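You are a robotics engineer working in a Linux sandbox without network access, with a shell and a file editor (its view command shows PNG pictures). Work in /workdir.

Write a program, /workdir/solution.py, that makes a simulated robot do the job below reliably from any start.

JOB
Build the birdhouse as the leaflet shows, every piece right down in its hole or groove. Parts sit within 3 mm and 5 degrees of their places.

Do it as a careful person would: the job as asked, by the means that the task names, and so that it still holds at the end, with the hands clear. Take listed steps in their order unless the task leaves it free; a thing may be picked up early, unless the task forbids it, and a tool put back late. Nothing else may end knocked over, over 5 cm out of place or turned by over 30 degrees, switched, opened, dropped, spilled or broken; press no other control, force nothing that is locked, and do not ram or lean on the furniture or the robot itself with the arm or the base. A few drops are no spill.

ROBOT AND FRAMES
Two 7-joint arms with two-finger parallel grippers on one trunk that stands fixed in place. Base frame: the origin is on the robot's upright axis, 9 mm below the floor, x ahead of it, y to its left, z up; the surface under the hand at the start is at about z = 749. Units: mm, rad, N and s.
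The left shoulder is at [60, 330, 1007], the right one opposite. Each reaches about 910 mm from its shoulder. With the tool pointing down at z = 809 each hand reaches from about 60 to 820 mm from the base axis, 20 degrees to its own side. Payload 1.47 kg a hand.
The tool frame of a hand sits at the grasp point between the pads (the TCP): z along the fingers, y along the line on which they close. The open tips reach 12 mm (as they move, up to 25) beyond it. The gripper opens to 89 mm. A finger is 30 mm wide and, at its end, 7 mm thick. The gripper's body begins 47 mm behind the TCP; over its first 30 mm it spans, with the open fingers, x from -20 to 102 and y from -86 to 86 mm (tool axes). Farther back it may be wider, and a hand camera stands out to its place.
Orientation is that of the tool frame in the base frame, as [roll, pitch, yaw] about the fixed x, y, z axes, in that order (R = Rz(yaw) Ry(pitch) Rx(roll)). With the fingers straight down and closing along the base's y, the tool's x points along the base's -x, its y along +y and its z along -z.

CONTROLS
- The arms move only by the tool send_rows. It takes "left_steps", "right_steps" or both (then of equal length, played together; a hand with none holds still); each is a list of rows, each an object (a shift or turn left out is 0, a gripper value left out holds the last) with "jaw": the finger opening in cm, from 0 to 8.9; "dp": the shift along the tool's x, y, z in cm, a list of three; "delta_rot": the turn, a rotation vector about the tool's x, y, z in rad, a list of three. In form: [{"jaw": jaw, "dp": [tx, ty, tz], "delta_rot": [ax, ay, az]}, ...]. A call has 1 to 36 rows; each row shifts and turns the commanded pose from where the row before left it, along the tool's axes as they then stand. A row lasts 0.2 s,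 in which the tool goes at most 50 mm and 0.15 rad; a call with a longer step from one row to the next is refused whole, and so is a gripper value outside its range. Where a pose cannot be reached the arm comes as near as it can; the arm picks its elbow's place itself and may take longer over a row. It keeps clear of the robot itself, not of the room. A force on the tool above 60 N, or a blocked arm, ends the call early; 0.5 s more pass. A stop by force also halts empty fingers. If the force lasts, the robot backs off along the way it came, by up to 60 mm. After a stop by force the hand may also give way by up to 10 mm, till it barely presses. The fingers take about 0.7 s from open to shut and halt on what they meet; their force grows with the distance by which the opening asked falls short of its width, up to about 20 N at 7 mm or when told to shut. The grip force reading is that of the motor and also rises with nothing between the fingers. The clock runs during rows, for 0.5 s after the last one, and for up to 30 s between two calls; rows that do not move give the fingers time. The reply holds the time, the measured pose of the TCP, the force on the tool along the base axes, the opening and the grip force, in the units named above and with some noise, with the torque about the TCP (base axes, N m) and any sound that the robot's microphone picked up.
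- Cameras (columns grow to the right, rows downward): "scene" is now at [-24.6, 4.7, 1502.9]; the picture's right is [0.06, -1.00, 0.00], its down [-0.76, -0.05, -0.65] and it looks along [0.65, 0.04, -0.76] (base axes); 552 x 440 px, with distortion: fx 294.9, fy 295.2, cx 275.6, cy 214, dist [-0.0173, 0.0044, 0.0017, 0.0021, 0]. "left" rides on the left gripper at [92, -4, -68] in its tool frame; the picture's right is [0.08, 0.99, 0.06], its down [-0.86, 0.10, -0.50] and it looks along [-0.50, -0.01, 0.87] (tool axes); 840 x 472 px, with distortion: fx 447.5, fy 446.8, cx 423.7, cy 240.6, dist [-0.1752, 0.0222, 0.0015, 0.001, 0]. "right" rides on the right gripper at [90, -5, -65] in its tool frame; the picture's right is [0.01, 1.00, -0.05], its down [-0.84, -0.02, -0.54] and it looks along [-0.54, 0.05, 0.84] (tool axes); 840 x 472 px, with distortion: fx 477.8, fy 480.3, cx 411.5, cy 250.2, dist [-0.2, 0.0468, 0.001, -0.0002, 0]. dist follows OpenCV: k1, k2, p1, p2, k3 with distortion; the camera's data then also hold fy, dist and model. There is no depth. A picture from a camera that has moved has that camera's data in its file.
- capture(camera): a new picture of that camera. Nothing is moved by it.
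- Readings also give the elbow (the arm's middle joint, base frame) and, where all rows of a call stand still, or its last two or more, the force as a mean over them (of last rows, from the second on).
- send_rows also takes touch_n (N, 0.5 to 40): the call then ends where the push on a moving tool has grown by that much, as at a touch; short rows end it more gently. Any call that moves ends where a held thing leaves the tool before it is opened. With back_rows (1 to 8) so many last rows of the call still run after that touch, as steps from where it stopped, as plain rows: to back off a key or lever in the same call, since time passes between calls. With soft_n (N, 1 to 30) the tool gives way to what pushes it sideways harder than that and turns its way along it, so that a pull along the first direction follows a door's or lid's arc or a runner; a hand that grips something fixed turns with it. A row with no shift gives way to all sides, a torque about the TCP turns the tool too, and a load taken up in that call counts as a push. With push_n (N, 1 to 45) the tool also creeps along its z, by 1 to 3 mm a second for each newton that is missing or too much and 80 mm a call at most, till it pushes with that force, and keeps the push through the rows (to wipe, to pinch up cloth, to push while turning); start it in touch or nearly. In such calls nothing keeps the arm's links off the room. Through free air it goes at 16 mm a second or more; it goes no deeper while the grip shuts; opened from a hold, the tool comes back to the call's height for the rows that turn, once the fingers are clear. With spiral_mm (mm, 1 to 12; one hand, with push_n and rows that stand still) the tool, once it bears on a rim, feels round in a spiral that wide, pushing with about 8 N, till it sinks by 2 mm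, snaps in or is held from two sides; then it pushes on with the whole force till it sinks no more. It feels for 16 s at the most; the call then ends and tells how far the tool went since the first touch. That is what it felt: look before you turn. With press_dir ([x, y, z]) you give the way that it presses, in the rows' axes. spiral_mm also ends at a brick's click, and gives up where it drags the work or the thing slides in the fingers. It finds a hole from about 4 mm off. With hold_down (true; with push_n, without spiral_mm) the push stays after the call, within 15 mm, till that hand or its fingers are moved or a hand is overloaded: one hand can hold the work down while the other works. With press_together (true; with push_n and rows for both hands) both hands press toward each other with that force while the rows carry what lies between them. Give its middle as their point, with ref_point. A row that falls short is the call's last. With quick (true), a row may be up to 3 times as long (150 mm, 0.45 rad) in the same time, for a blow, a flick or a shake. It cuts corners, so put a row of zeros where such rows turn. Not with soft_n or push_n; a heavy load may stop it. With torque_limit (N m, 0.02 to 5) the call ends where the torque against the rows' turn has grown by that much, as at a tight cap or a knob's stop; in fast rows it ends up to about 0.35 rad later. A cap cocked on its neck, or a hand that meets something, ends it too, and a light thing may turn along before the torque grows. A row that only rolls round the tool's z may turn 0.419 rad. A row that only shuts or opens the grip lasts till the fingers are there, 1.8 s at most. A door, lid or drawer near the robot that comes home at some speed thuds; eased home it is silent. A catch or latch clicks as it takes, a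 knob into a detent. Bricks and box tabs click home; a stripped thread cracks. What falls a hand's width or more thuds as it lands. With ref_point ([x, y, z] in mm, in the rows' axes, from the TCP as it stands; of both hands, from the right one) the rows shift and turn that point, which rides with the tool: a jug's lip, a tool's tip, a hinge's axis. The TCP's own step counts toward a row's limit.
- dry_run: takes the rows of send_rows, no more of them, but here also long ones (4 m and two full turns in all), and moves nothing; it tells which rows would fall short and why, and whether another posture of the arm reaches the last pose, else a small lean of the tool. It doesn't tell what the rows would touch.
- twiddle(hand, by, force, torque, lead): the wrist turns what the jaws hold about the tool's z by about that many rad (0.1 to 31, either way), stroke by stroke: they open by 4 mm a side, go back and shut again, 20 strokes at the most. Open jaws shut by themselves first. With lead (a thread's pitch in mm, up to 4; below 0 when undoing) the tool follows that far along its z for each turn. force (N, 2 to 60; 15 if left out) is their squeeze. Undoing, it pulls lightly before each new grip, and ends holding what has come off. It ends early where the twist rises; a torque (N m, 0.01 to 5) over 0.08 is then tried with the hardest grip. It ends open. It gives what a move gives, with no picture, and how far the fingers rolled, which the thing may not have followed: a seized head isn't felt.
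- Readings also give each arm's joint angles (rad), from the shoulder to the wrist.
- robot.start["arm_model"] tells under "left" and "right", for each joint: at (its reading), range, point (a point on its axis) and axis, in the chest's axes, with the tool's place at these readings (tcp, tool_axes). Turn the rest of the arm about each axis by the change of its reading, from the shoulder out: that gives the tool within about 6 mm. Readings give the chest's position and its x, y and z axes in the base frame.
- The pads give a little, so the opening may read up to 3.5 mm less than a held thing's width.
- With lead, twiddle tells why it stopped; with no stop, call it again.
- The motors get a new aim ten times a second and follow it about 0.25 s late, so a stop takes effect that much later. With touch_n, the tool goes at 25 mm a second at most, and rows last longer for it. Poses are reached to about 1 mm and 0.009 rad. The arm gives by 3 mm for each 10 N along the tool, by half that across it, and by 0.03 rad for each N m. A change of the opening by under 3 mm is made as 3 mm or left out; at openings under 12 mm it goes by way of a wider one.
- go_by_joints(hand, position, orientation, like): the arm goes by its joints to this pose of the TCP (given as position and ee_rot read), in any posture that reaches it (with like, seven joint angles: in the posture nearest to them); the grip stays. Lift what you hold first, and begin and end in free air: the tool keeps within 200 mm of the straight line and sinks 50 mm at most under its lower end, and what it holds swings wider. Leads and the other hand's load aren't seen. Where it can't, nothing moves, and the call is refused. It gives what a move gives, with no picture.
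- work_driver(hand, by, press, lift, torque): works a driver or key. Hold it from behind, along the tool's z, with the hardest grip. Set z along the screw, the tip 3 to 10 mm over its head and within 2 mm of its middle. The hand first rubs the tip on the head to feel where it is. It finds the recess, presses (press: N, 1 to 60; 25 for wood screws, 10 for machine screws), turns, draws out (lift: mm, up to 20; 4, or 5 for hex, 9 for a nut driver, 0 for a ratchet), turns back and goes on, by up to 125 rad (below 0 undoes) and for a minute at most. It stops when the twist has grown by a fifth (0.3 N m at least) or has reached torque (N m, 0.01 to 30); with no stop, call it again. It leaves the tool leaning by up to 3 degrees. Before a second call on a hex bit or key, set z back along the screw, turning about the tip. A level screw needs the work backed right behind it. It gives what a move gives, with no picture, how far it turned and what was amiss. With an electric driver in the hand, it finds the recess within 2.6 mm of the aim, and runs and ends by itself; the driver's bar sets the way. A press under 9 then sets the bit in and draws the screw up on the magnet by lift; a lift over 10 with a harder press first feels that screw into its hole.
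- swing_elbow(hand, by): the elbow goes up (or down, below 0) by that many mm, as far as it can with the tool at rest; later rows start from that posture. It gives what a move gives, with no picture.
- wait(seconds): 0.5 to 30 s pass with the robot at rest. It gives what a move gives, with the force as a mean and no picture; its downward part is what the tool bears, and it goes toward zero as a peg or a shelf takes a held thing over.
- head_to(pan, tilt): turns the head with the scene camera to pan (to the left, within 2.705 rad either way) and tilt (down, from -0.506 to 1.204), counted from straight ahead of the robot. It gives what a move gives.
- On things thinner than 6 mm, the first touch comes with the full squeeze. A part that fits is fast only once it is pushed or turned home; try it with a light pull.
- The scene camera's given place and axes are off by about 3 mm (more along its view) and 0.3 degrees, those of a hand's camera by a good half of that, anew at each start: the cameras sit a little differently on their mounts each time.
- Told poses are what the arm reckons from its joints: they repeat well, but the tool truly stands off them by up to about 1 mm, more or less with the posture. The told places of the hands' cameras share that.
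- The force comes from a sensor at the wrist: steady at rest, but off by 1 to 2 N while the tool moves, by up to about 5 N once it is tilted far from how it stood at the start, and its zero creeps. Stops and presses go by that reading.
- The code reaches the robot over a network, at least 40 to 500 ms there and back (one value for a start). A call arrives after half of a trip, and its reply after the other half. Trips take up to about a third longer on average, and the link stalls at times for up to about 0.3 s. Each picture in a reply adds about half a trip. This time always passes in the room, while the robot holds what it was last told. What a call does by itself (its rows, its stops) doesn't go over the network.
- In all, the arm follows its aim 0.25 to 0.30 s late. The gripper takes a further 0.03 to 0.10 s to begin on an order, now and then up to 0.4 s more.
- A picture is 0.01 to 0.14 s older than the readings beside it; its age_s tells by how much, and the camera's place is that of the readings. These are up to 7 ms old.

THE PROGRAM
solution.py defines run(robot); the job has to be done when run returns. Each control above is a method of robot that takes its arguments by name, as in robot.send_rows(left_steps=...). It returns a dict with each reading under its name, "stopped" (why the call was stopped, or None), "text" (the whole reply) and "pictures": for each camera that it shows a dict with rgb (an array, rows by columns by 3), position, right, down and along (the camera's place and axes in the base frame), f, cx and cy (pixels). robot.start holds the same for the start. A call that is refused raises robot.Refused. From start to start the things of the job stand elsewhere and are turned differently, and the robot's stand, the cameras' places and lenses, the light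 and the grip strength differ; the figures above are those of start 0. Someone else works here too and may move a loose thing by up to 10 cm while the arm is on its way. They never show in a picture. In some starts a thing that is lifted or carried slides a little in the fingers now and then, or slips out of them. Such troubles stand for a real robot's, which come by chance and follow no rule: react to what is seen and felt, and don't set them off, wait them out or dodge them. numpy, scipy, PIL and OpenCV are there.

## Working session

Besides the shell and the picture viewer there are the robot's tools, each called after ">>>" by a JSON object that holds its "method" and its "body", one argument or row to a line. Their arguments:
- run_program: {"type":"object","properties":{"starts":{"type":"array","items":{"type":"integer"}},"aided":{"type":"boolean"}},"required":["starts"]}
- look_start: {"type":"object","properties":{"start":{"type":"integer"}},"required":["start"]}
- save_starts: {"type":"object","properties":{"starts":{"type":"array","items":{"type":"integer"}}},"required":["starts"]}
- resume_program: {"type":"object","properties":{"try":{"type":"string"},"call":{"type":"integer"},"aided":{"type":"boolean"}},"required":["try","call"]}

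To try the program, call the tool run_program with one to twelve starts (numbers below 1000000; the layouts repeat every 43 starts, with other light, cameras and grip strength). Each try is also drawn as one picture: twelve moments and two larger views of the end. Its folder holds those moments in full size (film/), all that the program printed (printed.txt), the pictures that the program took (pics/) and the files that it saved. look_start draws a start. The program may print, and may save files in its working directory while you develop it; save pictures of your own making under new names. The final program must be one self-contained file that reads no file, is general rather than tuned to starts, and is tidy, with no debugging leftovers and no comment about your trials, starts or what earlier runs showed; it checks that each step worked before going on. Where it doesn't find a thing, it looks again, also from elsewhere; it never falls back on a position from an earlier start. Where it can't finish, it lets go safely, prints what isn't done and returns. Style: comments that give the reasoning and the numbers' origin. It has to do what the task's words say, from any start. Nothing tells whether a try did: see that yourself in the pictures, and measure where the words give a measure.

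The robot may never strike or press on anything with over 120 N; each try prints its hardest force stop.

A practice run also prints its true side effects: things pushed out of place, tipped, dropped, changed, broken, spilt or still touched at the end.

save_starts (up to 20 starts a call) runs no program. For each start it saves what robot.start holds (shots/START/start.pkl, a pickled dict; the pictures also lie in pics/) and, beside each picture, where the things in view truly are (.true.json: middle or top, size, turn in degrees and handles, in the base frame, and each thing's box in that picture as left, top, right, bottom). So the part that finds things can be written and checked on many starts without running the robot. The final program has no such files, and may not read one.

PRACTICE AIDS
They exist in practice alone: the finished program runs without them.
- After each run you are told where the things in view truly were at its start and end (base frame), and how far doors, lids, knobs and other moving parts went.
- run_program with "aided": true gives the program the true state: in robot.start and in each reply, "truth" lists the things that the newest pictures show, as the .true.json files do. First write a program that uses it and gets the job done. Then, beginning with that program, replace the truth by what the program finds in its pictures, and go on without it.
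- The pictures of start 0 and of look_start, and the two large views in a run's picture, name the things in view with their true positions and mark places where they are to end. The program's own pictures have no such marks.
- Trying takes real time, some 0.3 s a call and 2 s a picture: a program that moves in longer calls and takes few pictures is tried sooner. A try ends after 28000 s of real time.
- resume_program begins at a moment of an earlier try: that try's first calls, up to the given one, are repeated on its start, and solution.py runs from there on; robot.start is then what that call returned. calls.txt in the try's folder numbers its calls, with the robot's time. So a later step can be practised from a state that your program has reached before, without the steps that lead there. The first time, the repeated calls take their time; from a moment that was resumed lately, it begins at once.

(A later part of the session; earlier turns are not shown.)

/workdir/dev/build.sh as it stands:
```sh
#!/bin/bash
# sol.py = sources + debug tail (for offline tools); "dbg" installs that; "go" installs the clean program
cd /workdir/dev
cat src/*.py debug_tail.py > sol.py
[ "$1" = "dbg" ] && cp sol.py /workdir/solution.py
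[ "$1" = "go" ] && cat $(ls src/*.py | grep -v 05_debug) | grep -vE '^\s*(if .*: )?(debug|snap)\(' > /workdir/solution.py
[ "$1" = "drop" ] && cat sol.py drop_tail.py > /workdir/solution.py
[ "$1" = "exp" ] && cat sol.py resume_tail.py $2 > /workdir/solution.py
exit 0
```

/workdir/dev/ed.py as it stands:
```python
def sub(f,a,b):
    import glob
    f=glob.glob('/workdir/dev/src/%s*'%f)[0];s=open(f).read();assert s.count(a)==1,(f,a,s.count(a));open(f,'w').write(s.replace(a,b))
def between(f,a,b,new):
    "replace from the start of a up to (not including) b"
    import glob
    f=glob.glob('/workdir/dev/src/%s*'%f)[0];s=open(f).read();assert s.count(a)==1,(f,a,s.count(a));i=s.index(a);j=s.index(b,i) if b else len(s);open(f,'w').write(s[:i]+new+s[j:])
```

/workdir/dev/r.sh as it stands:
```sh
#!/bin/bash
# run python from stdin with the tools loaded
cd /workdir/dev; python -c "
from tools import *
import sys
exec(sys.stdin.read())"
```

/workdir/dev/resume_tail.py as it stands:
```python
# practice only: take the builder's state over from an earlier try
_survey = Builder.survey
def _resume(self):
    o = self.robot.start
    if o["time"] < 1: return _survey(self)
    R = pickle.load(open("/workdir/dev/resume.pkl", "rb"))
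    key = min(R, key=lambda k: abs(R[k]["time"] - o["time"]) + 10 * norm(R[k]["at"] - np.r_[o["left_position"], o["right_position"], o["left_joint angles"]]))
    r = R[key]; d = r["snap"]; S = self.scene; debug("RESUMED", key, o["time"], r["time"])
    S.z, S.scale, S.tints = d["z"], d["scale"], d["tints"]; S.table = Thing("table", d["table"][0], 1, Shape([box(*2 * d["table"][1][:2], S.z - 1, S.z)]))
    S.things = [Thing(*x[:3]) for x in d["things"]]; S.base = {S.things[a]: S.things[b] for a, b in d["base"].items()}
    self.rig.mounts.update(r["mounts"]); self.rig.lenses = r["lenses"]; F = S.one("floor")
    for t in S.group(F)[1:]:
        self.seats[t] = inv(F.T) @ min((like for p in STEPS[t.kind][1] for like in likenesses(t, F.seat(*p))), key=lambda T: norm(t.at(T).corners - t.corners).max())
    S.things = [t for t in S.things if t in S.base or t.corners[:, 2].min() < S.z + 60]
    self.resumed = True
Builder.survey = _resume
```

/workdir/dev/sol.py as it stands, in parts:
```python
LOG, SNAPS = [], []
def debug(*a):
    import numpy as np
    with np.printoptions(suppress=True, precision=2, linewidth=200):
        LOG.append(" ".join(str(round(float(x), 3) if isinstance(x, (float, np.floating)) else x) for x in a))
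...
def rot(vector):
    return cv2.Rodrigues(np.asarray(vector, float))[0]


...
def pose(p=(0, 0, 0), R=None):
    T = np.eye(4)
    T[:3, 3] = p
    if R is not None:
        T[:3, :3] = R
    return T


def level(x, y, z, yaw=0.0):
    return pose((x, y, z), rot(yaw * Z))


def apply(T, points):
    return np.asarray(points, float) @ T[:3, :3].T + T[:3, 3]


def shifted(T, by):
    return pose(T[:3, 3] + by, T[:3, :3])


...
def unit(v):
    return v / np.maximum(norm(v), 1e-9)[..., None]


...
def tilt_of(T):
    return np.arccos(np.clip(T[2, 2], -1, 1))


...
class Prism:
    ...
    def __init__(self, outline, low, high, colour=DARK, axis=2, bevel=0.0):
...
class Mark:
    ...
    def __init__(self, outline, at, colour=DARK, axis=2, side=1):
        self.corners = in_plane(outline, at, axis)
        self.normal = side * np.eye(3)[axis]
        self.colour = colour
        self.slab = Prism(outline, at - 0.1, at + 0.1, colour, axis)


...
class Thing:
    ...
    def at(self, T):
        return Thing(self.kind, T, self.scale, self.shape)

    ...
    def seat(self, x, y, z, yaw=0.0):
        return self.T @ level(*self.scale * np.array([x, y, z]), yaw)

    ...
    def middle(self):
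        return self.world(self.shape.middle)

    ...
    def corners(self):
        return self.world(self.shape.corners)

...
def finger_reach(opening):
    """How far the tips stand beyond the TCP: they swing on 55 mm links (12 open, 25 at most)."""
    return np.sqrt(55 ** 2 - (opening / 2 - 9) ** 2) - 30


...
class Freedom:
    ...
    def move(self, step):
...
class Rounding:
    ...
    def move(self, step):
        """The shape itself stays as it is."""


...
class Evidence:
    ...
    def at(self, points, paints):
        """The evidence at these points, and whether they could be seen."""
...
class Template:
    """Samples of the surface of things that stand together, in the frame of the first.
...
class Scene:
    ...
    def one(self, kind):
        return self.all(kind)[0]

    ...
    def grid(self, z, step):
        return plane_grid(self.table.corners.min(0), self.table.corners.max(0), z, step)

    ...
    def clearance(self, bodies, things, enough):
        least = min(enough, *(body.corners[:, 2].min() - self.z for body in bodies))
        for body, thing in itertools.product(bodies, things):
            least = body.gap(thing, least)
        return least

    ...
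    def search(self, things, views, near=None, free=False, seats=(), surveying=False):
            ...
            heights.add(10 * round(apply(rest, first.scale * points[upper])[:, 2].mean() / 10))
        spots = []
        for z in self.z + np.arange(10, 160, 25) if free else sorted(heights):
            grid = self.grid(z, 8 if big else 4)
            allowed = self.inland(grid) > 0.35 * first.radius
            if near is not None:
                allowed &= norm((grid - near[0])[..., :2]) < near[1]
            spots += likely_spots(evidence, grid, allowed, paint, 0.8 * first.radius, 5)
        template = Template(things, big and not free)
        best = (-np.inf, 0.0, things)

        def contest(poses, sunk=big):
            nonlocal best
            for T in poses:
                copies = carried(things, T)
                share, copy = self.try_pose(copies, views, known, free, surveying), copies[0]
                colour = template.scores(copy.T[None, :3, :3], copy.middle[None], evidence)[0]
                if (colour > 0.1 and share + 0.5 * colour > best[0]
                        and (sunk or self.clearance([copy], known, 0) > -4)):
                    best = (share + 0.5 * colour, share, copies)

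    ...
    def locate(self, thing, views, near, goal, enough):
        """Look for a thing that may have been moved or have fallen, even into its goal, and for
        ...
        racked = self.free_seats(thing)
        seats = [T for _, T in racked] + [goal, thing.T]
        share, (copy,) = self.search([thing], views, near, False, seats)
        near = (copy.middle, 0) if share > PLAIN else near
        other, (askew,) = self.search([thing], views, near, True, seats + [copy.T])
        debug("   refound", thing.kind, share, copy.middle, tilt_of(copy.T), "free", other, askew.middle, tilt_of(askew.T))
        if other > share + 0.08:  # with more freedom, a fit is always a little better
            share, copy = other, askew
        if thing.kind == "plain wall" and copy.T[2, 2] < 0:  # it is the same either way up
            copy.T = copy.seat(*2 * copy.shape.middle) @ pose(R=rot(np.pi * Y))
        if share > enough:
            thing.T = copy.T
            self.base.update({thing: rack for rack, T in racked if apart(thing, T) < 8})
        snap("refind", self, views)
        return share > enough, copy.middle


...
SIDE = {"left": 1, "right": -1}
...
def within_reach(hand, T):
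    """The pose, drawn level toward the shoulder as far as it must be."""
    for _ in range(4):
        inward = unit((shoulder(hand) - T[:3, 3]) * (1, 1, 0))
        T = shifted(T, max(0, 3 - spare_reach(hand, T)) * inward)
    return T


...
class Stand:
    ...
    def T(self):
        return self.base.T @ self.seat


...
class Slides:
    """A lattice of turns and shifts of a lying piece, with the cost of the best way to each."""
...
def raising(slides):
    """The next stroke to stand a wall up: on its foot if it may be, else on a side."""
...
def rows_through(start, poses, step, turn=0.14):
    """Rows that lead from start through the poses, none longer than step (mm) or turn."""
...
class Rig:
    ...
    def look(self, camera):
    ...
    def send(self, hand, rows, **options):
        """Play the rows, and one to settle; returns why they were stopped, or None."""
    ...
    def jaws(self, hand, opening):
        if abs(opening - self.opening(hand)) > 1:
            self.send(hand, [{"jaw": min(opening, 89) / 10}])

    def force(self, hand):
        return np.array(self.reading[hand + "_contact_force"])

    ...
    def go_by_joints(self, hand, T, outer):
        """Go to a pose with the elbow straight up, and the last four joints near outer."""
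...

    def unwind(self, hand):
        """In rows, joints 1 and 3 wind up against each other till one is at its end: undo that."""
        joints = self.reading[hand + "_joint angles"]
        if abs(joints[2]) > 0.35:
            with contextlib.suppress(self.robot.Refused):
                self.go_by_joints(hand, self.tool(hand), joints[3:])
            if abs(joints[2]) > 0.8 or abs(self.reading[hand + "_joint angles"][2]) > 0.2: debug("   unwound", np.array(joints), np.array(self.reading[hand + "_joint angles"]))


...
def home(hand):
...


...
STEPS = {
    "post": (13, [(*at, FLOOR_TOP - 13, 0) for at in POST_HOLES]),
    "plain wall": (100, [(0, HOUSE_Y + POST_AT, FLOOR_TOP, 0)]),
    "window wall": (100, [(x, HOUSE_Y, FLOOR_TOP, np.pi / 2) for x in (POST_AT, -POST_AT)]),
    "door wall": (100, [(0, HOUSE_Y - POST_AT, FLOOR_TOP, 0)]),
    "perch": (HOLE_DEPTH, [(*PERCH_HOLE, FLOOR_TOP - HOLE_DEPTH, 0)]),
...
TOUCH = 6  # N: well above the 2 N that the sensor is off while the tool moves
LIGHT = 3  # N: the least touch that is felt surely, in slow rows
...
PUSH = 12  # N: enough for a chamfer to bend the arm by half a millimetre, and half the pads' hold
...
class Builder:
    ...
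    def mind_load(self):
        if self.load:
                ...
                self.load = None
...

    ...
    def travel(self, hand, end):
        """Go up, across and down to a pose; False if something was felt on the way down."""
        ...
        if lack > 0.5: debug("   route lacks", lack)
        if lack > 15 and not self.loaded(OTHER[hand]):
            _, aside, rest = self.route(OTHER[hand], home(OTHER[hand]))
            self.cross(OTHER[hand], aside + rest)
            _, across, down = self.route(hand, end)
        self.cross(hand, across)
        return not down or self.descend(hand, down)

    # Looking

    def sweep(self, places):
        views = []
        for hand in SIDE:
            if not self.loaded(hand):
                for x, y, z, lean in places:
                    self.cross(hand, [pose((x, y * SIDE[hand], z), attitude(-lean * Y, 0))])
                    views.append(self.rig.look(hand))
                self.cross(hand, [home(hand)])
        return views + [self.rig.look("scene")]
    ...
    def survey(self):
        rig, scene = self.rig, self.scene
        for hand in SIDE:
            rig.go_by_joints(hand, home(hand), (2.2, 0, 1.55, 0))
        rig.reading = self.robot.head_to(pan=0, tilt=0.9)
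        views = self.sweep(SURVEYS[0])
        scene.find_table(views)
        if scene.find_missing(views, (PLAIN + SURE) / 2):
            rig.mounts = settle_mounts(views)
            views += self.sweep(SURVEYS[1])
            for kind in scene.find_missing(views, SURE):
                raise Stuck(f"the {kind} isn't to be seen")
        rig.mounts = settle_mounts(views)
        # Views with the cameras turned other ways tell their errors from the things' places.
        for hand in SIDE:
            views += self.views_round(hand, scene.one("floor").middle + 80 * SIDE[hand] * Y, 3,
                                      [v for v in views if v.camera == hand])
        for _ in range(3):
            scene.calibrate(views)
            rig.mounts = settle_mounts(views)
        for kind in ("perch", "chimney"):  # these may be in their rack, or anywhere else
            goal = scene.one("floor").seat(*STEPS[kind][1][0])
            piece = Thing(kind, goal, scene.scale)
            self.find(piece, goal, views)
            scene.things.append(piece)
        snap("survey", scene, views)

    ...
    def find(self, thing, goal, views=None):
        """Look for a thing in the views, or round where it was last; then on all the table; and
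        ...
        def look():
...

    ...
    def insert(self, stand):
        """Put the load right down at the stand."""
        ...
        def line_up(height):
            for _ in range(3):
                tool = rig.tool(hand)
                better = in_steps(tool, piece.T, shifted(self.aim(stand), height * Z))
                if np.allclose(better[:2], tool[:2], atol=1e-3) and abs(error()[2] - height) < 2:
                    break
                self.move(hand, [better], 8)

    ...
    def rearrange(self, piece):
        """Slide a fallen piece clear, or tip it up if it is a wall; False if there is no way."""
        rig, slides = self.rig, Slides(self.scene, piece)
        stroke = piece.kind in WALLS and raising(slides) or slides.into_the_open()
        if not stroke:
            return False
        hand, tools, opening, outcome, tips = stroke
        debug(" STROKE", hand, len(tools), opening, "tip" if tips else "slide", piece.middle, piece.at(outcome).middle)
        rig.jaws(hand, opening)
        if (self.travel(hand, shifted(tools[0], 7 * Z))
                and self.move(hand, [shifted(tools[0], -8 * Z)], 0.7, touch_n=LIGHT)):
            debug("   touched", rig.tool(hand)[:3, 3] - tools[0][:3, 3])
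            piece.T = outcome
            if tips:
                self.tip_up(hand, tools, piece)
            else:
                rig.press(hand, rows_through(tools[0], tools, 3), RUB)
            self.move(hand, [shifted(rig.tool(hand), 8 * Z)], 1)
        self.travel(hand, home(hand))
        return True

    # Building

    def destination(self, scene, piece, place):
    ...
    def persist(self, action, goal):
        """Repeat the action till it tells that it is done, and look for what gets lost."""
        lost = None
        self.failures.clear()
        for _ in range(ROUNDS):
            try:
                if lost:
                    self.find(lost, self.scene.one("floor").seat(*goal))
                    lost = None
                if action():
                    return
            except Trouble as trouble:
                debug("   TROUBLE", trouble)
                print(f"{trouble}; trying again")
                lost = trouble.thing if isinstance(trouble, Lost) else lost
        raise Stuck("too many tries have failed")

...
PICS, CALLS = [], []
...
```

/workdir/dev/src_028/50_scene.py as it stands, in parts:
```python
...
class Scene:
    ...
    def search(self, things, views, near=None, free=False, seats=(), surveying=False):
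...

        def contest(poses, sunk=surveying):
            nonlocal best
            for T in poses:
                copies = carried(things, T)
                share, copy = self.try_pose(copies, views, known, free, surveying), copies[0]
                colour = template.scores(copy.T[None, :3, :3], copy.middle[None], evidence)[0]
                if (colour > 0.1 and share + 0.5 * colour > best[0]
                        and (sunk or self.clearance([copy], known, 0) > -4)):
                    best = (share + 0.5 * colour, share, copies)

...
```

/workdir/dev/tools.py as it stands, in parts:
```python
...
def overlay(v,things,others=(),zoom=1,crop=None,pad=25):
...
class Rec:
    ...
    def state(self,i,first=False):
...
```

View /workdir/dev/a.png

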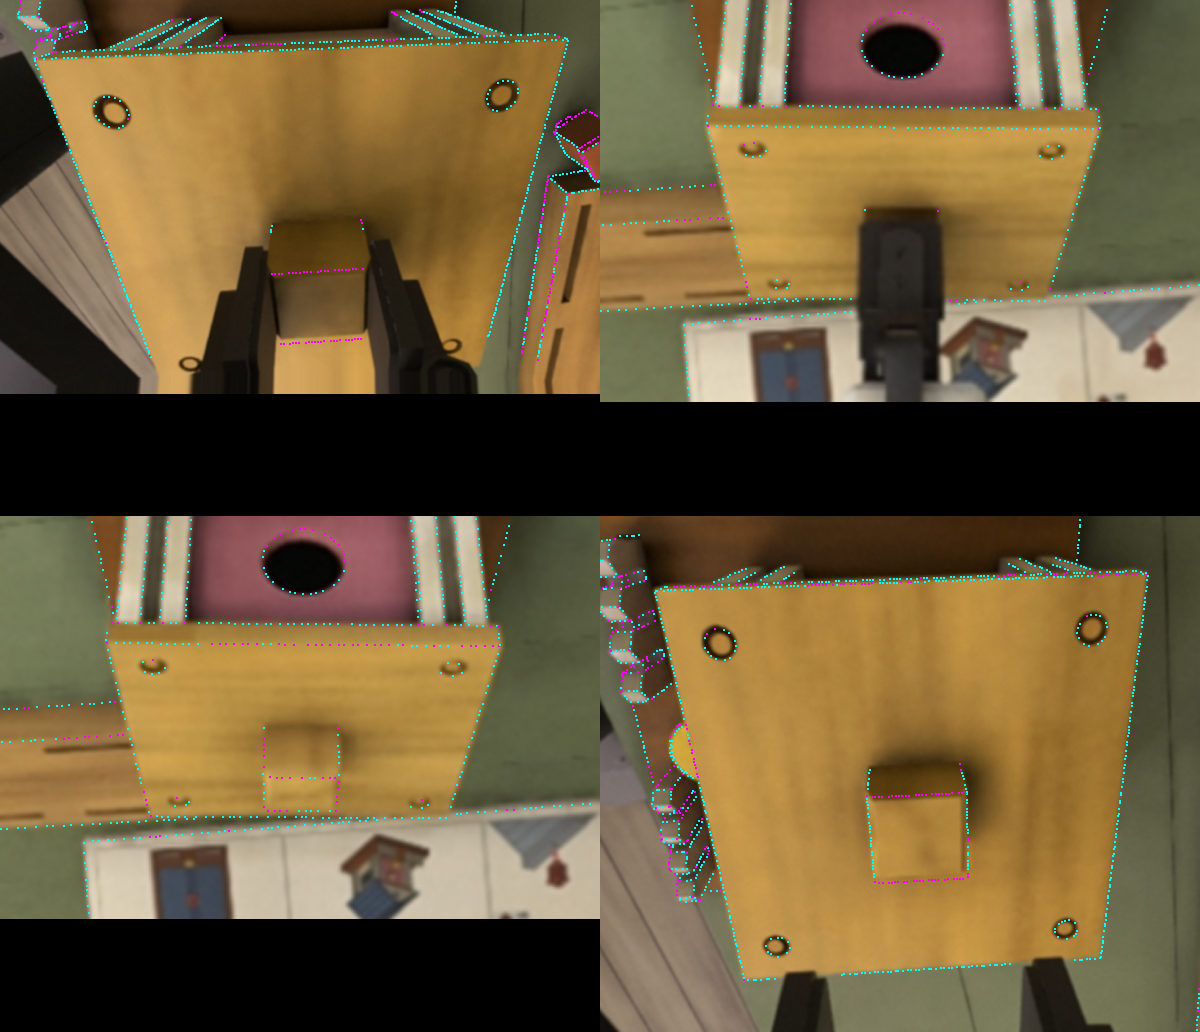

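```bash
cd /workdir/dev; python3 - <<'EOF'
import sys; sys.path.insert(0,'/workdir/dev')
from ed import *
sub('50','def contest(poses, sunk=big):','def contest(poses, sunk=surveying):')
sub('50','(sunk or self.clearance([copy], known, 0) > -4)','(sunk or self.clearance([copy], known * (not big), 0) > -4)')
sub('70','''    def unwind(self, hand):''','''    def reset_posture(self, hand):
        self.go_by_joints(hand, home(hand), (2.2, 0, 1.55, 0))

    def turned_over(self, hand):
        """Whether the wrist has bent through to its other side, where the hand can't roll far."""
        return self.reading[hand + "_joint angles"][5] < 0

    def unwind(self, hand):''')
sub('80','rig.go_by_joints(hand, home(hand), (2.2, 0, 1.55, 0))','rig.reset_posture(hand)')
sub('80','''    # Looking

''','''    def right_wrists(self):
        for hand in filter(self.rig.turned_over, SIDE):
            tool = self.rig.tool(hand)
            self.move(hand, [within_reach(hand, shifted(tool, (home(hand) - tool)[2, 3] * Z))])
            with contextlib.suppress(self.robot.Refused):
                self.rig.reset_posture(hand)
            debug("   righted", hand, self.rig.reading[hand + "_joint angles"])
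            self.mind_load()

    # Looking

''')
sub('80','''            try:
                if lost:
''','''            try:
                self.right_wrists()
                if lost:
''')
sub('80','self.move(hand, [better], 8)','self.move(hand, [better], 4, touch_n=PUSH)')
EOF
./build.sh; cat src/40_search.py | sed -n 95,204p; cat t20.py
```

```text
        seen = ((u == pixels[..., 0]) & (v == pixels[..., 1])
                & (norm(points - self.view.eye) < self.range[v, u] + 5))
        return seen * self.maps[v, u, paints].astype(float), seen


def mean_evidence(evidence, points, paint):
    values, seen = zip(*(e.at(points, paint) for e in evidence))
    return np.sum(values, 0) / (np.sum(seen, 0) + 0.5)


def plane_grid(low, high, z, step):
    x, y = np.mgrid[low[0]:high[0]:step, low[1]:high[1]:step]
    return np.dstack([x, y, np.full(x.shape, z)])


class Template:
    """Samples of the surface of things that stand together, in the frame of the first.

    With a halo, samples of the table round its foot count against a pose where they are covered."""

    def __init__(self, things, halo):
        rows, first = [], things[0]
        if halo:
            ring = Shape([box(*2.15 * first.shape.high[:2], 0, 1000)])
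            points, normals, _, _ = ring.surface_samples(80)
            area = 100 * first.shape.surface_samples(400)[3] / len(points)
            rows.append((first.scale * points * (1, 1, 0), unit(normals + 0.3 * Z),
                         np.full(len(points), first.shape.paint), np.full(len(points), -area)))
        for thing in things:
            count = 400 if thing is first else 60
            points, normals, paints, area = thing.shape.surface_samples(count)
            T = inv(first.T) @ thing.T
            rows.append((apply(T, thing.scale * points), normals @ T[:3, :3].T, paints,
                         np.full(len(points), area)))
        self.points, self.normals, self.paints, self.areas = map(np.concatenate, zip(*rows))
        self.middle, self.radius = first.scale * first.shape.middle, first.radius

    def scores(self, R, p, evidence):
        """The mean evidence on the surface in sight, at each orientation and middle."""
        points = (self.points - self.middle) @ np.swapaxes(R, 1, 2) + p[:, None]
        normals = self.normals @ np.swapaxes(R, 1, 2)
        total, amount = 0, 0.2 * self.areas.sum()  # a glimpse proves less than a full view
        for e in evidence:
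            facing = self.areas * np.maximum((normals * unit(e.view.eye - points)).sum(2), 0)
            values, seen = e.at(points, self.paints)
            total, amount = total + (facing * values).sum(1), amount + np.abs(facing * seen).sum(1)
        return total / amount

    def climb(self, R, p, evidence, free):
        """Better a pose by random steps that shrink: (score, pose). Unless free, it stays level."""
        random = np.random.default_rng(0)
        spread = np.r_[0.15 * self.radius * np.array([1, 1, free]), 0.3 * np.array([free, free, 1])]
        for size in np.geomspace(1, 0.1, 16 if free else 9):
            steps = size * spread * random.normal(size=(24, 6))
            steps[0] = 0
            turned, moved = Rotation.from_rotvec(steps[:, 3:]).as_matrix() @ R, p + steps[:, :3]
            scores = self.scores(turned, moved, evidence)
            R, p = turned[scores.argmax()], moved[scores.argmax()]
        return scores.max(), pose(p - R @ self.middle, R)


def likely_spots(evidence, grid, allowed, paint, size, count):
    """The count points of the grid round which the paint is densest, size apart."""
    step = norm(grid[1, 0] - grid[0, 0])
    density = np.maximum(mean_evidence(evidence, grid, paint), 0) * allowed
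    density = cv2.GaussianBlur(density.astype(np.float32), (0, 0), 0.35 * size / step)
    spots = []
    while len(spots) < count and density.max() > 0.02:
        spots.append(grid.reshape(-1, 3)[density.argmax()])
        density[norm(grid - spots[-1]) < size] = 0
    return spots


def rough_poses(first, template, rests, spots, evidence, free, tries):
    """Distinct poses of a thing, from so many tries at each spot. The better come first, but
    those near a better one are put back, lest one false spot crowd the others out."""
    turned = [level(0, 0, 0, yaw) @ rest for rest in rests for yaw in yaws(first, rest)]
    R = np.array(turned)[:, :3, :3]
    climbed = []
    for spot in spots:
        p = np.array([spot if free else (*spot[:2], first.at(T).middle[2]) for T in turned])
        climbed += [template.climb(R[i], p[i], evidence, free)
                    for i in np.argsort(-template.scores(R, p, evidence))[:tries]]
    climbed.sort(key=lambda result: -result[0])
    ranked = []
    for score, T in climbed:
        thing = first.at(T)
        near = [t for _, t in ranked if norm(t.middle - thing.middle) < thing.radius]
        if score > 0.5 * climbed[0][0] and all(apart(t, T) > 0.3 * t.radius for t in near):
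            ranked.append((score * 0.85 ** len(near), thing))
    return [thing.T for _, thing in sorted(ranked, key=lambda result: -result[0])]


def yaws(thing, rest):
    """Turns about the upright, 30 degrees apart, in which a resting thing looks different."""
    turns = thing.shape.turns if abs(rest[2, 2]) > 0.99 else 1
    return np.arange(0, 2 * np.pi / turns - 0.01, np.pi / 6)


def likenesses(thing, T):
    """The poses in which the thing looks as it does at T."""
    turns = thing.shape.turns
    return [T @ level(0, 0, 0, 2 * np.pi * k / turns) for k in range(turns)]


def apart(thing, T):
    """How far the thing's farthest corner is from its place at the pose T or at one like it."""
    return min(norm(thing.at(like).corners - thing.corners).max() for like in likenesses(thing, T))


# the finder on recorded falls: t20.py half [cases]
from tools import *
import sys
cases=pickle.load(open('falls016.pkl','rb'))+[('024',21,8,None)]
ids=[int(a) for a in sys.argv[2:]] or range(len(cases));half=int(sys.argv[1]);r=None
for i in list(ids)[half::2] if half<2 else ids:
    run,s,sn,ix=cases[i]
    if not r or not r.dir.endswith(f'{run}_start{s}'): r=None;r=Rec(s,run)
    n=[k for k,l in enumerate(r.log) if '#%d'%sn in l.split()][0]
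    n0=max(k for k in range(n) if 'FIND' in r.log[k]);k=[k for k in range(n0,n+1) if '#' in r.log[k]][0];s0=int(r.log[k].split('#')[1])
    S,V=r.state(s0)
    p=S.things[ix] if ix is not None else min(S.all('window wall'),key=lambda t:t.middle[2])
    S.things=[t for t in S.things if t is p or t in S.base or t.corners[:,2].min()<S.z+60]
    tr=[t for name,kk,o,ll in r.calls if n0<ll<=n and name=='capture' for t in o.get('truth',[]) if KIND.get(t['name'])==p.kind]
    tr=[t for t in tr if all(norm(o.middle-t['centre'])>12 for o in S.all(p.kind) if o is not p)]
    t0=time.time();sol.LOG.clear();ok,spot=S.locate(p,V,(p.middle,220),S.one('floor').seat(*STEPS[p.kind][1][0]),.5);sol.SNAPS.clear()
    t=min(tr,key=lambda t:norm(np.array(t['centre'])-spot)) if tr else None
    l=[x for x in sol.LOG if 'free' in x][-1].split()
    e=t and round(norm(np.array(t['centre'])-spot));tl=round(np.degrees(tilt_of(p.T)))
    if ok and t and e<4 and abs(tl-t['tilt'])<5: print(i,'ok',l[l.index('free')+1],end='; ',flush=True)
    else: print('\n',i,s,p.kind,ok,'err',e,'tilt',tl,t and t['tilt'],l[l.index('free')+1],round(time.time()-t0),flush=True)
```

```bash
cd /workdir/dev; ./r.sh <<'EOF'
r=Rec(154,'039')
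print([(k,d['tag'],len(d['views'])) for k,d in enumerate(r.snaps) if d['tag']=='refind'])
S,V=r.state(105)
grid([overlay(v,S.things,zoom=450,crop=[S.one('ceiling').at(level(452,27,780))],pad=40) for v in V[:4]],4)
EOF
```

```text
[(0, 'refind', 15), (7, 'refind', 15), (8, 'refind', 15), (16, 'refind', 15), (62, 'refind', 5), (71, 'refind', 5), (98, 'refind', 5), (105, 'refind', 5), (106, 'refind', 5), (113, 'refind', 5), (114, 'refind', 17), (121, 'refind', 17), (122, 'refind', 5), (129, 'refind', 5), (139, 'refind', 5), (145, 'refind', 5)]
```

View /workdir/dev/a.png

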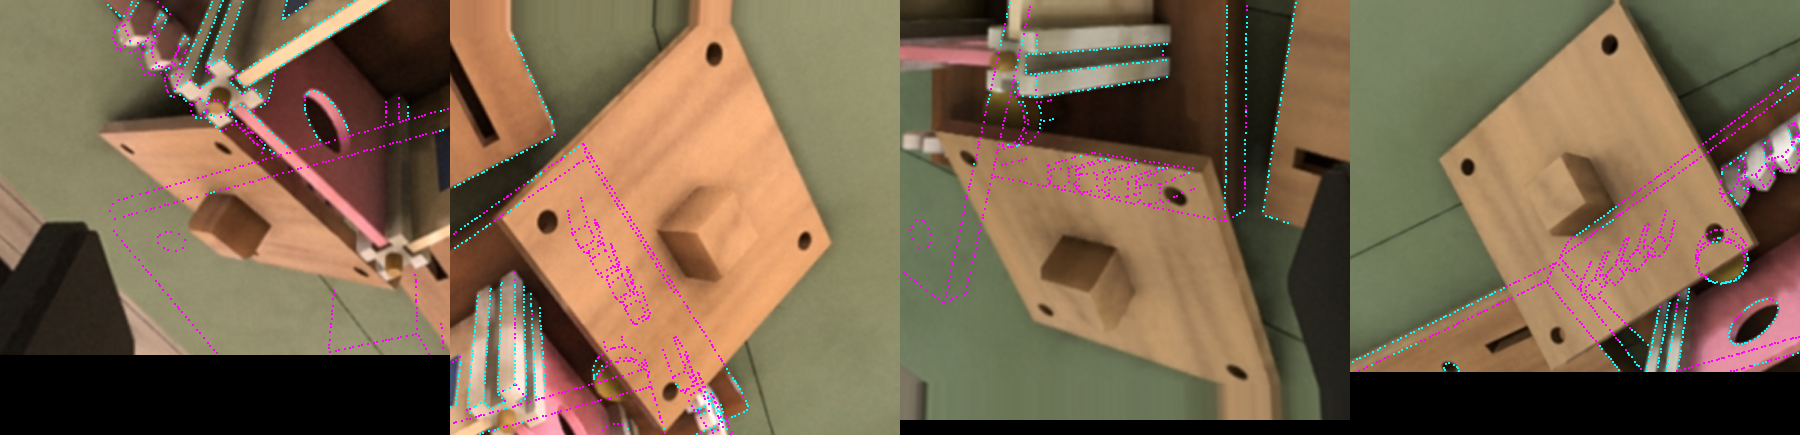

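```bash
cd /workdir/dev; sed -n 55,94p src/40_search.py; cat > t22.py <<'EOF'
from tools import *
r=Rec(154,'039')
_t=Scene.try_pose
def tp(self,things,views,known,free,surveying):
    a=things[0].middle,tilt_of(things[0].T);s=_t(self,things,views,known,free,surveying)
    if free and VERB and things[0].kind=='ceiling': print('  ',a[0].round(),round(a[1],2),'->',things[0].middle.round(),round(tilt_of(things[0].T),2),round(s,2))
    return s
Scene.try_pose=tp
for sn in (98,106,122):
    VERB=sn==98
    S,V=r.state(sn);p=S.one('ceiling');sol.LOG.clear();t=time.time()
    print(S.locate(p,V,(p.middle,220),S.one('floor').seat(*STEPS[p.kind][1][0]),.5),[l for l in sol.LOG if 'refound' in l],round(time.time()-t))
EOF
python3 t22.py
```

```text
    def __init__(self, view, table, known):
        self.view = view
        v, u = np.mgrid[:view.size[1]:2, :view.size[0]:2]
        seen = tints(view.sample(np.dstack([u, v])))
        misfits = paint_misfits(seen, table)
        rays = np.dstack([(np.dstack([u, v]) - view.centre) / view.f, np.ones(u.shape)])
        self.rays = rays = (unit(rays) @ view.T[:3, :3].T).astype(np.float32)
        self.range = np.where(view.valid[::2, ::2], 2000.0, 0.0)  # to the first known surface
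        surfaces = np.full(u.shape, -1)  # numbered by thing and paint
        for i, thing in enumerate(list(known) + view.hands):
            to = thing.middle - view.eye
            near = to @ to - np.maximum(rays @ to, 0) ** 2 < thing.radius ** 2
            entries = 2000 * thing.shape.entries(
                thing.local(view.eye), thing.local(view.eye + 2000 * rays[near]), 0.7)
            own = i * len(PAINTS) + np.array([p.colour for p in thing.shape.prisms])
            nearer = entries.min(1) < self.range[near]
            surfaces[near] = np.where(nearer, own[entries.argmin(1)], surfaces[near])
            self.range[near] = np.minimum(entries.min(1), self.range[near])
        expected = misfits[..., TABLE].copy()
        for surface in np.unique(surfaces[surfaces >= 0]):
            # A known surface may also look as most of it does in this view.
            on, paint = surfaces == surface, surface % len(PAINTS)
            as_seen = misfit(seen[on] - np.median(seen[on], 0), paint)
            expected[on] = np.minimum(misfits[on, paint], as_seen)
        better = (expected[..., None] - misfits).astype(np.float32) / 3
        most = better.max(2, keepdims=True)
        self.maps = (np.clip(np.minimum(better, 1.5 + 0.6 * (better - most)), -1, 1)
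                     + np.clip(2 * most - 1, -1, 1)).astype(np.float16) / 2

    def keep_to(self, table):
        """Disregard what is seen against the room, which may have any colour."""
        eye, far = self.view.eye, self.range == 2000
        entries = table.shape.entries(table.local(eye), table.local(eye + 2000 * self.rays[far]))
        self.range[far] = np.where(entries[:, 0] < 1, 2000, 0)

    def at(self, points, paints):
        """The evidence at these points, and whether they could be seen."""
        pixels = np.round(self.view.project(points)[0] / 2)
        u, v = np.moveaxis(np.clip(pixels, 0, (self.view.size - 1) // 2).astype(int), -1, 0)
   [584. 110. 886.] 0.0 -> [586. 106. 887.] 0.08 0.15
   [557.  75. 927.] 0.01 -> [560.  75. 928.] 0.06 0.09
   [461.  30. 762.] 0.0 -> [462.  32. 757.] 0.09 0.3
   [465.  26. 753.] 0.3 -> [464.  26. 758.] 0.08 0.29
   [467.  24. 765.] 0.18 -> [463.  24. 766.] 0.06 0.27
   [438.  47. 737.] 1.7 -> [434.  46. 738.] 1.75 0.1
   [457.  14. 719.] 2.5 -> [459.  22. 725.] 2.86 0.38
   [464.  43. 730.] 2.41 -> [457.  43. 730.] 2.4 0.16
   [464.  41. 768.] 0.06 -> [461.  38. 770.] 0.11 0.19
   [439.  43. 739.] 1.61 -> [437.  37. 744.] 1.59 0.13
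   [464.  41. 732.] 1.49 -> [456.  39. 730.] 1.54 0.07
   [471.  33. 751.] 0.38 -> [462.  30. 739.] 0.41 0.3
   [458.  25. 754.] 0.72 -> [462.  25. 759.] 0.71 0.21
   [460.  31. 740.] 1.55 -> [456.  25. 743.] 1.6 0.12
   [470.  36. 743.] 0.59 -> [460.  35. 740.] 0.48 0.2
   [465.  20. 732.] 2.97 -> [462.  23. 732.] 3.03 0.42
   [443.  44. 734.] 1.61 -> [445.  52. 736.] 1.59 0.09
   [461.  30. 758.] 0.22 -> [462.  32. 754.] 0.17 0.29
   [469.  24. 727.] 2.42 -> [468.  25. 735.] 2.6 0.15
   [463.  32. 743.] 0.29 -> [462.  31. 744.] 0.32 0.29
   [463.  39. 731.] 1.4 -> [457.  38. 729.] 1.42 0.05
   [464.  42. 746.] 0.43 -> [463.  38. 759.] 0.32 0.2
   [463.  37. 742.] 1.51 -> [464.  38. 743.] 1.58 0.04
   [466.  27. 729.] 0.89 -> [462.  25. 731.] 0.76 0.16
   [478.  57. 720.] 0.79 -> [476.  56. 717.] 0.83 0.08
(np.False_, array([461.47,  30.23, 762.01])) ['   refound ceiling 0.26 [461.47  30.23 762.01] 0.0 free 0.297 [461.93  31.61 756.61] 0.091 #7'] 16
(np.False_, array([463.64,  24.32, 763.7 ])) ['   refound ceiling 0.293 [463.64  24.32 763.7 ] 0.0 free 0.306 [462.3   25.08 770.54] 0.098 #15'] 15
(np.False_, array([460.54,  34.7 , 763.62])) ['   refound ceiling 0.25 [460.54  34.7  763.62] 0.0 free 0.25 [461.03  33.52 762.55] 0.017 #23'] 14
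```

```bash
cd /workdir/dev; cp -r src src_040; python3 - <<'EOF'
import sys; sys.path.insert(0,'/workdir/dev')
from ed import *
sub('40','def __init__(self, things, halo):','def __init__(self, things, halo, ground):')
sub('40','''        self.middle, self.radius = first.scale * first.shape.middle, first.radius
''','''        self.middle, self.radius = first.scale * first.shape.middle, first.radius
        self.corners, self.ground = first.scale * first.shape.corners - self.middle, ground

    def raised(self, R, p):
        """The middles, raised where the thing would else reach into the table."""
        sunk = self.ground - p[:, 2] - (R[:, 2] @ self.corners.T).min(1)
        return p + np.outer(np.maximum(sunk, 0), Z)
''')
sub('40','''            turned, moved = Rotation.from_rotvec(steps[:, 3:]).as_matrix() @ R, p + steps[:, :3]
''','''            turned = Rotation.from_rotvec(steps[:, 3:]).as_matrix() @ R
            moved = self.raised(turned, p + steps[:, :3])
''')
sub('40','''        p = np.array([spot if free else (*spot[:2], first.at(T).middle[2]) for T in turned])
''','''        p = template.raised(R, spot[None] * (1, 1, free))
''')
sub('50','Template(things, big and not free)','Template(things, big and not free, self.z)')
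EOF
./build.sh; python3 t22.py | cut -c1-170
```

```text
   [584. 110. 886.] 0.0 -> [586. 106. 887.] 0.08 0.15
   [557.  75. 927.] 0.01 -> [560.  75. 928.] 0.06 0.09
   [461.  30. 762.] 0.0 -> [462.  32. 757.] 0.09 0.3
   [465.  31. 767.] 0.01 -> [462.  32. 757.] 0.09 0.3
   [466.  42. 767.] 0.05 -> [463.  38. 772.] 0.11 0.19
   [459.  24. 782.] 0.26 -> [458.  21. 784.] 0.33 0.29
   [470.  20. 772.] 0.11 -> [466.  20. 775.] 0.26 0.15
   [446.  24. 799.] 0.58 -> [448.  22. 800.] 0.58 0.73
   [466.  32. 767.] 0.02 -> [462.  32. 756.] 0.1 0.31
   [467.  25. 766.] 2.85 -> [464.  23. 769.] 2.69 0.38
   [448.  21. 799.] 0.59 -> [448.  22. 800.] 0.58 0.73
   [458.  25. 782.] 2.5 -> [461.  26. 780.] 2.57 0.79
   [453.  23. 767.] 2.83 -> [458.  25. 774.] 2.78 0.09
(np.True_, array([460.75,  25.77, 779.83])) ['   refound ceiling 0.26 [461.47  30.23 762.01] 0.0 free 0.785 [460.75  25.77 779.83] 2.566 #7'] 15
(np.True_, array([460.63,  25.96, 780.17])) ['   refound ceiling 0.293 [463.64  24.32 763.7 ] 0.0 free 0.83 [460.63  25.96 780.17] 2.563 #15'] 14
(np.True_, array([460.78,  26.  , 780.07])) ['   refound ceiling 0.25 [460.54  34.7  763.62] 0.0 free 0.829 [460.78  26.   780.07] 2.563 #23'] 14
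```

```bash
cd /workdir/dev; python3 - <<'EOF'
import sys; sys.path.insert(0,'/workdir/dev')
from ed import *
sub('50','''        if thing.kind == "plain wall" and copy.T[2, 2] < 0:  # it is the same either way up
            copy.T = copy.seat(*2 * copy.shape.middle) @ pose(R=rot(np.pi * Y))
''','''        if thing.kind in ("plain wall", "ceiling") and copy.T[2, 2] < 0:
            board = copy.shape.prisms[0]  # its outline fits as well either way up
            copy.T = copy.seat(*2 * board.corners.mean(0)) @ pose(R=rot(np.pi * Y))
''')
sub('80','''            self.move(hand, [shifted(rig.tool(hand), 8 * Z)], 1)
        self.travel''','''            self.move(hand, [shifted(rig.tool(hand), 8 * Z)], 1)
            if piece.kind == "perch" and tilt_of(piece.T) > 2.5:  # no grip gets it off its head
                ahead = unit(tools[-1][:3, 3] - tools[0][:3, 3])
                way = [-30 * ahead, -30 * ahead - 18 * Z, 20 * ahead - 18 * Z]
                self.move(hand, [shifted(rig.tool(hand), by) for by in way], 4, touch_n=TOUCH)
        self.travel''')
EOF
./build.sh; (timeout 570 python3 t20.py 0 > o0.txt 2>&1 &); timeout 570 python3 t20.py 1 > o1.txt 2>&1; sleep 5; cat o0.txt o1.txt
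```

```text
0 ok 0.802; 2 ok 0.608; 4 ok 0.634; 6 ok 0.803; 8 ok 0.691; 
 10 22 fence False err 519 tilt 0 90 0.428 13
12 ok 0.647; 14 ok 0.589; 16 ok 0.633; 18 ok 0.795; 20 ok 0.634; 22 ok 0.702; 24 ok 0.751; 
 26 25 door wall False err 221 tilt 0 104 0.0 13
28 ok 0.573; 30 ok 0.756; 32 ok 0.806; 34 ok 0.813; 36 ok 0.636; 38 ok 0.669; 1 ok 0.75; 3 ok 0.726; 5 ok 0.596; 7 ok 0.744; 
 9 22 perch False err 901 tilt 64 78 0.0 5

 11 22 fence False err 0 tilt 5 60 0.497 13
13 ok 0.664; 15 ok 0.615; 17 ok 0.68; 19 ok 0.684; 21 ok 0.714; 23 ok 0.694; 25 ok 0.773; 27 ok 0.621; 29 ok 0.625; 31 ok 0.608; 33 ok 0.796; 35 ok 0.67; 37 ok 0.609; 39 ok 0.745; 41 ok 0.682; 43 ok 0.667; 45 ok 0.724; 47 ok 0.79; 
```

```bash
cd /workdir/dev; pkill -f t20.py; cat > e5.py <<'EOF'
VARIANTS = [(18, 0), (18, 0), (9, 0), (9, 0), (18, 2), (18, 2), (9, 2), (9, 2), (5, 2), (5, 2)]
def _b(self):
    self.survey()
    rig, scene = self.rig, self.scene
    piece = scene.one("door wall"); goal = scene.one("floor").seat(*STEPS[piece.kind][1][0])
    self.find(piece, goal)
    for _ in range(6):
        st = raising(Slides(scene, piece))
        if st and st.tips: break
        self.rearrange(piece); self.find(piece, goal)
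    print("calls", len(CALLS), "snap", len(SNAPS) - 1)
    hand, tools0, opening, outcome, tips = st
    ahead = unit(tools0[1][:3, 3] - tools0[0][:3, 3]); gone = 0; first = None
    flush = apply(tools0[1], finger_reach(20) * Z) @ ahead - 10 * np.cos(.3) - 3 + 49.3 * scene.scale
    rig.jaws(hand, opening)
    for n, (step, more) in enumerate(VARIANTS):
        tools = [shifted(T, (gone + more * (i > 1)) * ahead) for i, T in enumerate(tools0)]
        if n == 0: self.travel(hand, shifted(tools[0], 7 * Z))
        self.move(hand, [shifted(tools[0], 7 * Z)], 10)
        self.move(hand, [shifted(tools[0], -8 * Z)], 0.7, touch_n=LIGHT)
        rig.send(hand, rows_through(tools[0], [shifted(tools[1], -0.4 * Z)], 4)); f = rig.force(hand)
        rig.send(hand, rows_through(tools[1], tools[2:-1], step)); e = rig.force(hand)
        def wall():
            rig.look(hand); return np.array([x["centre"] for x in CALLS[-1][2]["truth"] if "door" in x["name"]][0])
        up = wall()[2] - scene.z
        self.move(hand, [shifted(T, (1.9 * max(0, 5 - i) - 0.5) * ahead) for i, T in enumerate(tools[1:-1])][:0:-1], 5)
        self.move(hand, [shifted(rig.tool(hand), 10 * Z - 15 * ahead)], 10)
        c = wall(); b = np.array([x["centre"] for x in CALLS[-1][2]["truth"] if "wall block" in x["name"]][0])
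        gone = (b - scene.one("wall rack").middle) @ ahead
        print(step, more, f, e, "up %.0f gone %.1f wall %.1f" % (up, gone, c @ ahead - flush))
Builder.build = _b
Builder.withdraw = lambda self: None
EOF
./build.sh exp e5.py
```

```text
(no output)
```

>>> {"method": "resume_program", "body": {
  "try": "039_start156",
  "call": 541,
  "aided": true
}}

```text
start 156: the program ran to its end; ended at 1549 s after 110 calls; force stops 0; side effects: house wall is still touched; picture: runs/041_start156/film.png
truly, at the start (base frame, mm): birdhouse floor middle [604.0, -64.0, 746.0], turned 0.0 degrees; grooved corner post middle [767.0, -251.0, 802.0], turned 75.0 degrees; grooved corner post middle [751.0, -310.0, 802.0], turned 75.0 degrees; grooved corner post middle [736.0, -369.0, 802.0], turned 75.0 degrees; grooved corner post middle [720.0, -428.0, 802.0], turned 75.0 degrees; pink door wall middle [766.0, 248.0, 791.0], turned -78.0 degrees; cream window wall middle [684.0, 231.0, 791.0], turned -78.0 degrees; green plain wall middle [790.0, 132.0, 791.0], turned -78.0 degrees; cream window wall middle [709.0, 115.0, 791.0], turned 102.0 degrees; picket fence middle [688.0, -239.0, 770.0], turned 75.0 degrees; picket fence middle [646.0, -400.0, 770.0], turned 75.0 degrees; yellow perch middle [764.0, -140.0, 762.0], turned -37.0 degrees; pine ceiling board middle [511.0, -299.0, 751.0], turned 178.0 degrees; blue roof middle [506.0, 265.0, 777.0], turned 121.0 degrees; red chimney middle [582.0, -415.0, 757.0], turned 165.0 degrees; post block middle [703.0, -329.0, 747.0], turned -105.0 degrees
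truly, at the end (base frame, mm): birdhouse floor middle [604.0, -64.0, 746.0], turned 0.0 degrees; grooved corner post middle [554.0, -91.0, 801.0], turned 89.0 degrees; grooved corner post middle [655.0, -91.0, 801.0], turned 0.0 degrees; grooved corner post middle [553.0, 11.0, 801.0], turned 1.0 degrees; grooved corner post middle [655.0, 11.0, 801.0], turned 0.0 degrees; pink door wall middle [726.0, 172.0, 749.0], turned -83.0 degrees; cream window wall middle [554.0, -40.0, 802.0], turned -90.0 degrees; green plain wall middle [604.0, 11.0, 802.0], turned 0.0 degrees; cream window wall middle [656.0, -40.0, 802.0], turned 90.0 degrees; picket fence middle [688.0, -239.0, 770.0], turned 75.0 degrees; picket fence middle [646.0, -400.0, 770.0], turned 75.0 degrees; yellow perch middle [764.0, -140.0, 762.0], turned -37.0 degrees; pine ceiling board middle [511.0, -299.0, 751.0], turned 178.0 degrees; blue roof middle [462.0, 254.0, 777.0], turned 91.0 degrees; red chimney middle [582.0, -415.0, 757.0], turned 165.0 degrees; wall block middle [832.0, 170.0, 747.0], turned -92.0 degrees
calls 24 snap 7
18 0 [-3.1 -0.8  3. ] [-0.3  0.   0.1] up 3 gone 6.0 wall 4.9
18 0 [-2.8 -0.5  2.7] [-0.1  0.2  0. ] up 3 gone 11.4 wall 11.3
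9 0 [-2.3 -1.1  2.3] [-0.2  0.2  0.3] up 3 gone 15.5 wall 15.1
9 0 [-1.8 -0.3  0.5] [-0.3  0.2 -0.1] up 3 gone 21.8 wall 21.4
18 2 [-2.6  0.3  2.4] [ 0.2  0.2 -0.2] up 3 gone 37.1 wall 31.5
18 2 [-2.4 -0.7  2.4] [-1.   0.2  3.4] up 45 gone 58.2 wall 52.7
9 2 [-1.3  0.3  0.3] [0.  0.1 0.2] up 3 gone 75.0 wall 74.2
9 2 [-3.5 -0.1  2.9] [-0.9  0.2  3.1] up 45 gone 92.9 wall 93.8
5 2 [-2.5  0.6  2.5] [-1.   0.3  3.6] up 44 gone 115.8 wall 108.5
5 2 [-16.8   0.5   8.6] [-0.6  0.   5.6] up 46 gone 112.1 wall 114.1
The birdhouse is built.
cpu 12 pics 25 calls 110
```

```bash
cd /workdir/dev; grep -n "steady" src_028/*.py | cut -c1-170; awk '/^def steadying|^def holding|^def steady/,/^def raising/' src_028/65_strokes.py | head -30
```

```text
src_028/65_strokes.py:8:Stroke = namedtuple("Stroke", "hand tools opening outcome steady", defaults=(None, None))
src_028/65_strokes.py:180:    more, steady = best_stroke(scene, others, options)
src_028/65_strokes.py:181:    return cost + more, stroke._replace(outcome=moves[-1] @ flat, steady=steady)
src_028/80_job.py:440:        hand, tools, steady = stroke.hand, stroke.tools, stroke.steady
src_028/80_job.py:441:        debug(" STROKE", hand, len(tools), stroke.opening, "tip" if steady else "slide", piece.middle, piece.at(stroke.outcome).middle)
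src_028/80_job.py:442:        if (not steady or self.touch_down(steady)) and self.touch_down(stroke):
src_028/80_job.py:444:            if steady:
src_028/80_job.py:446:                rig.press(steady.hand, [{}, {}], STEADY, hold_down=True)
src_028/80_job.py:454:                    debug("   tipped", rig.reading[hand + "_contact_force"], rig.reading[steady.hand + "_contact_force"], rig.reading["stopped"])
```

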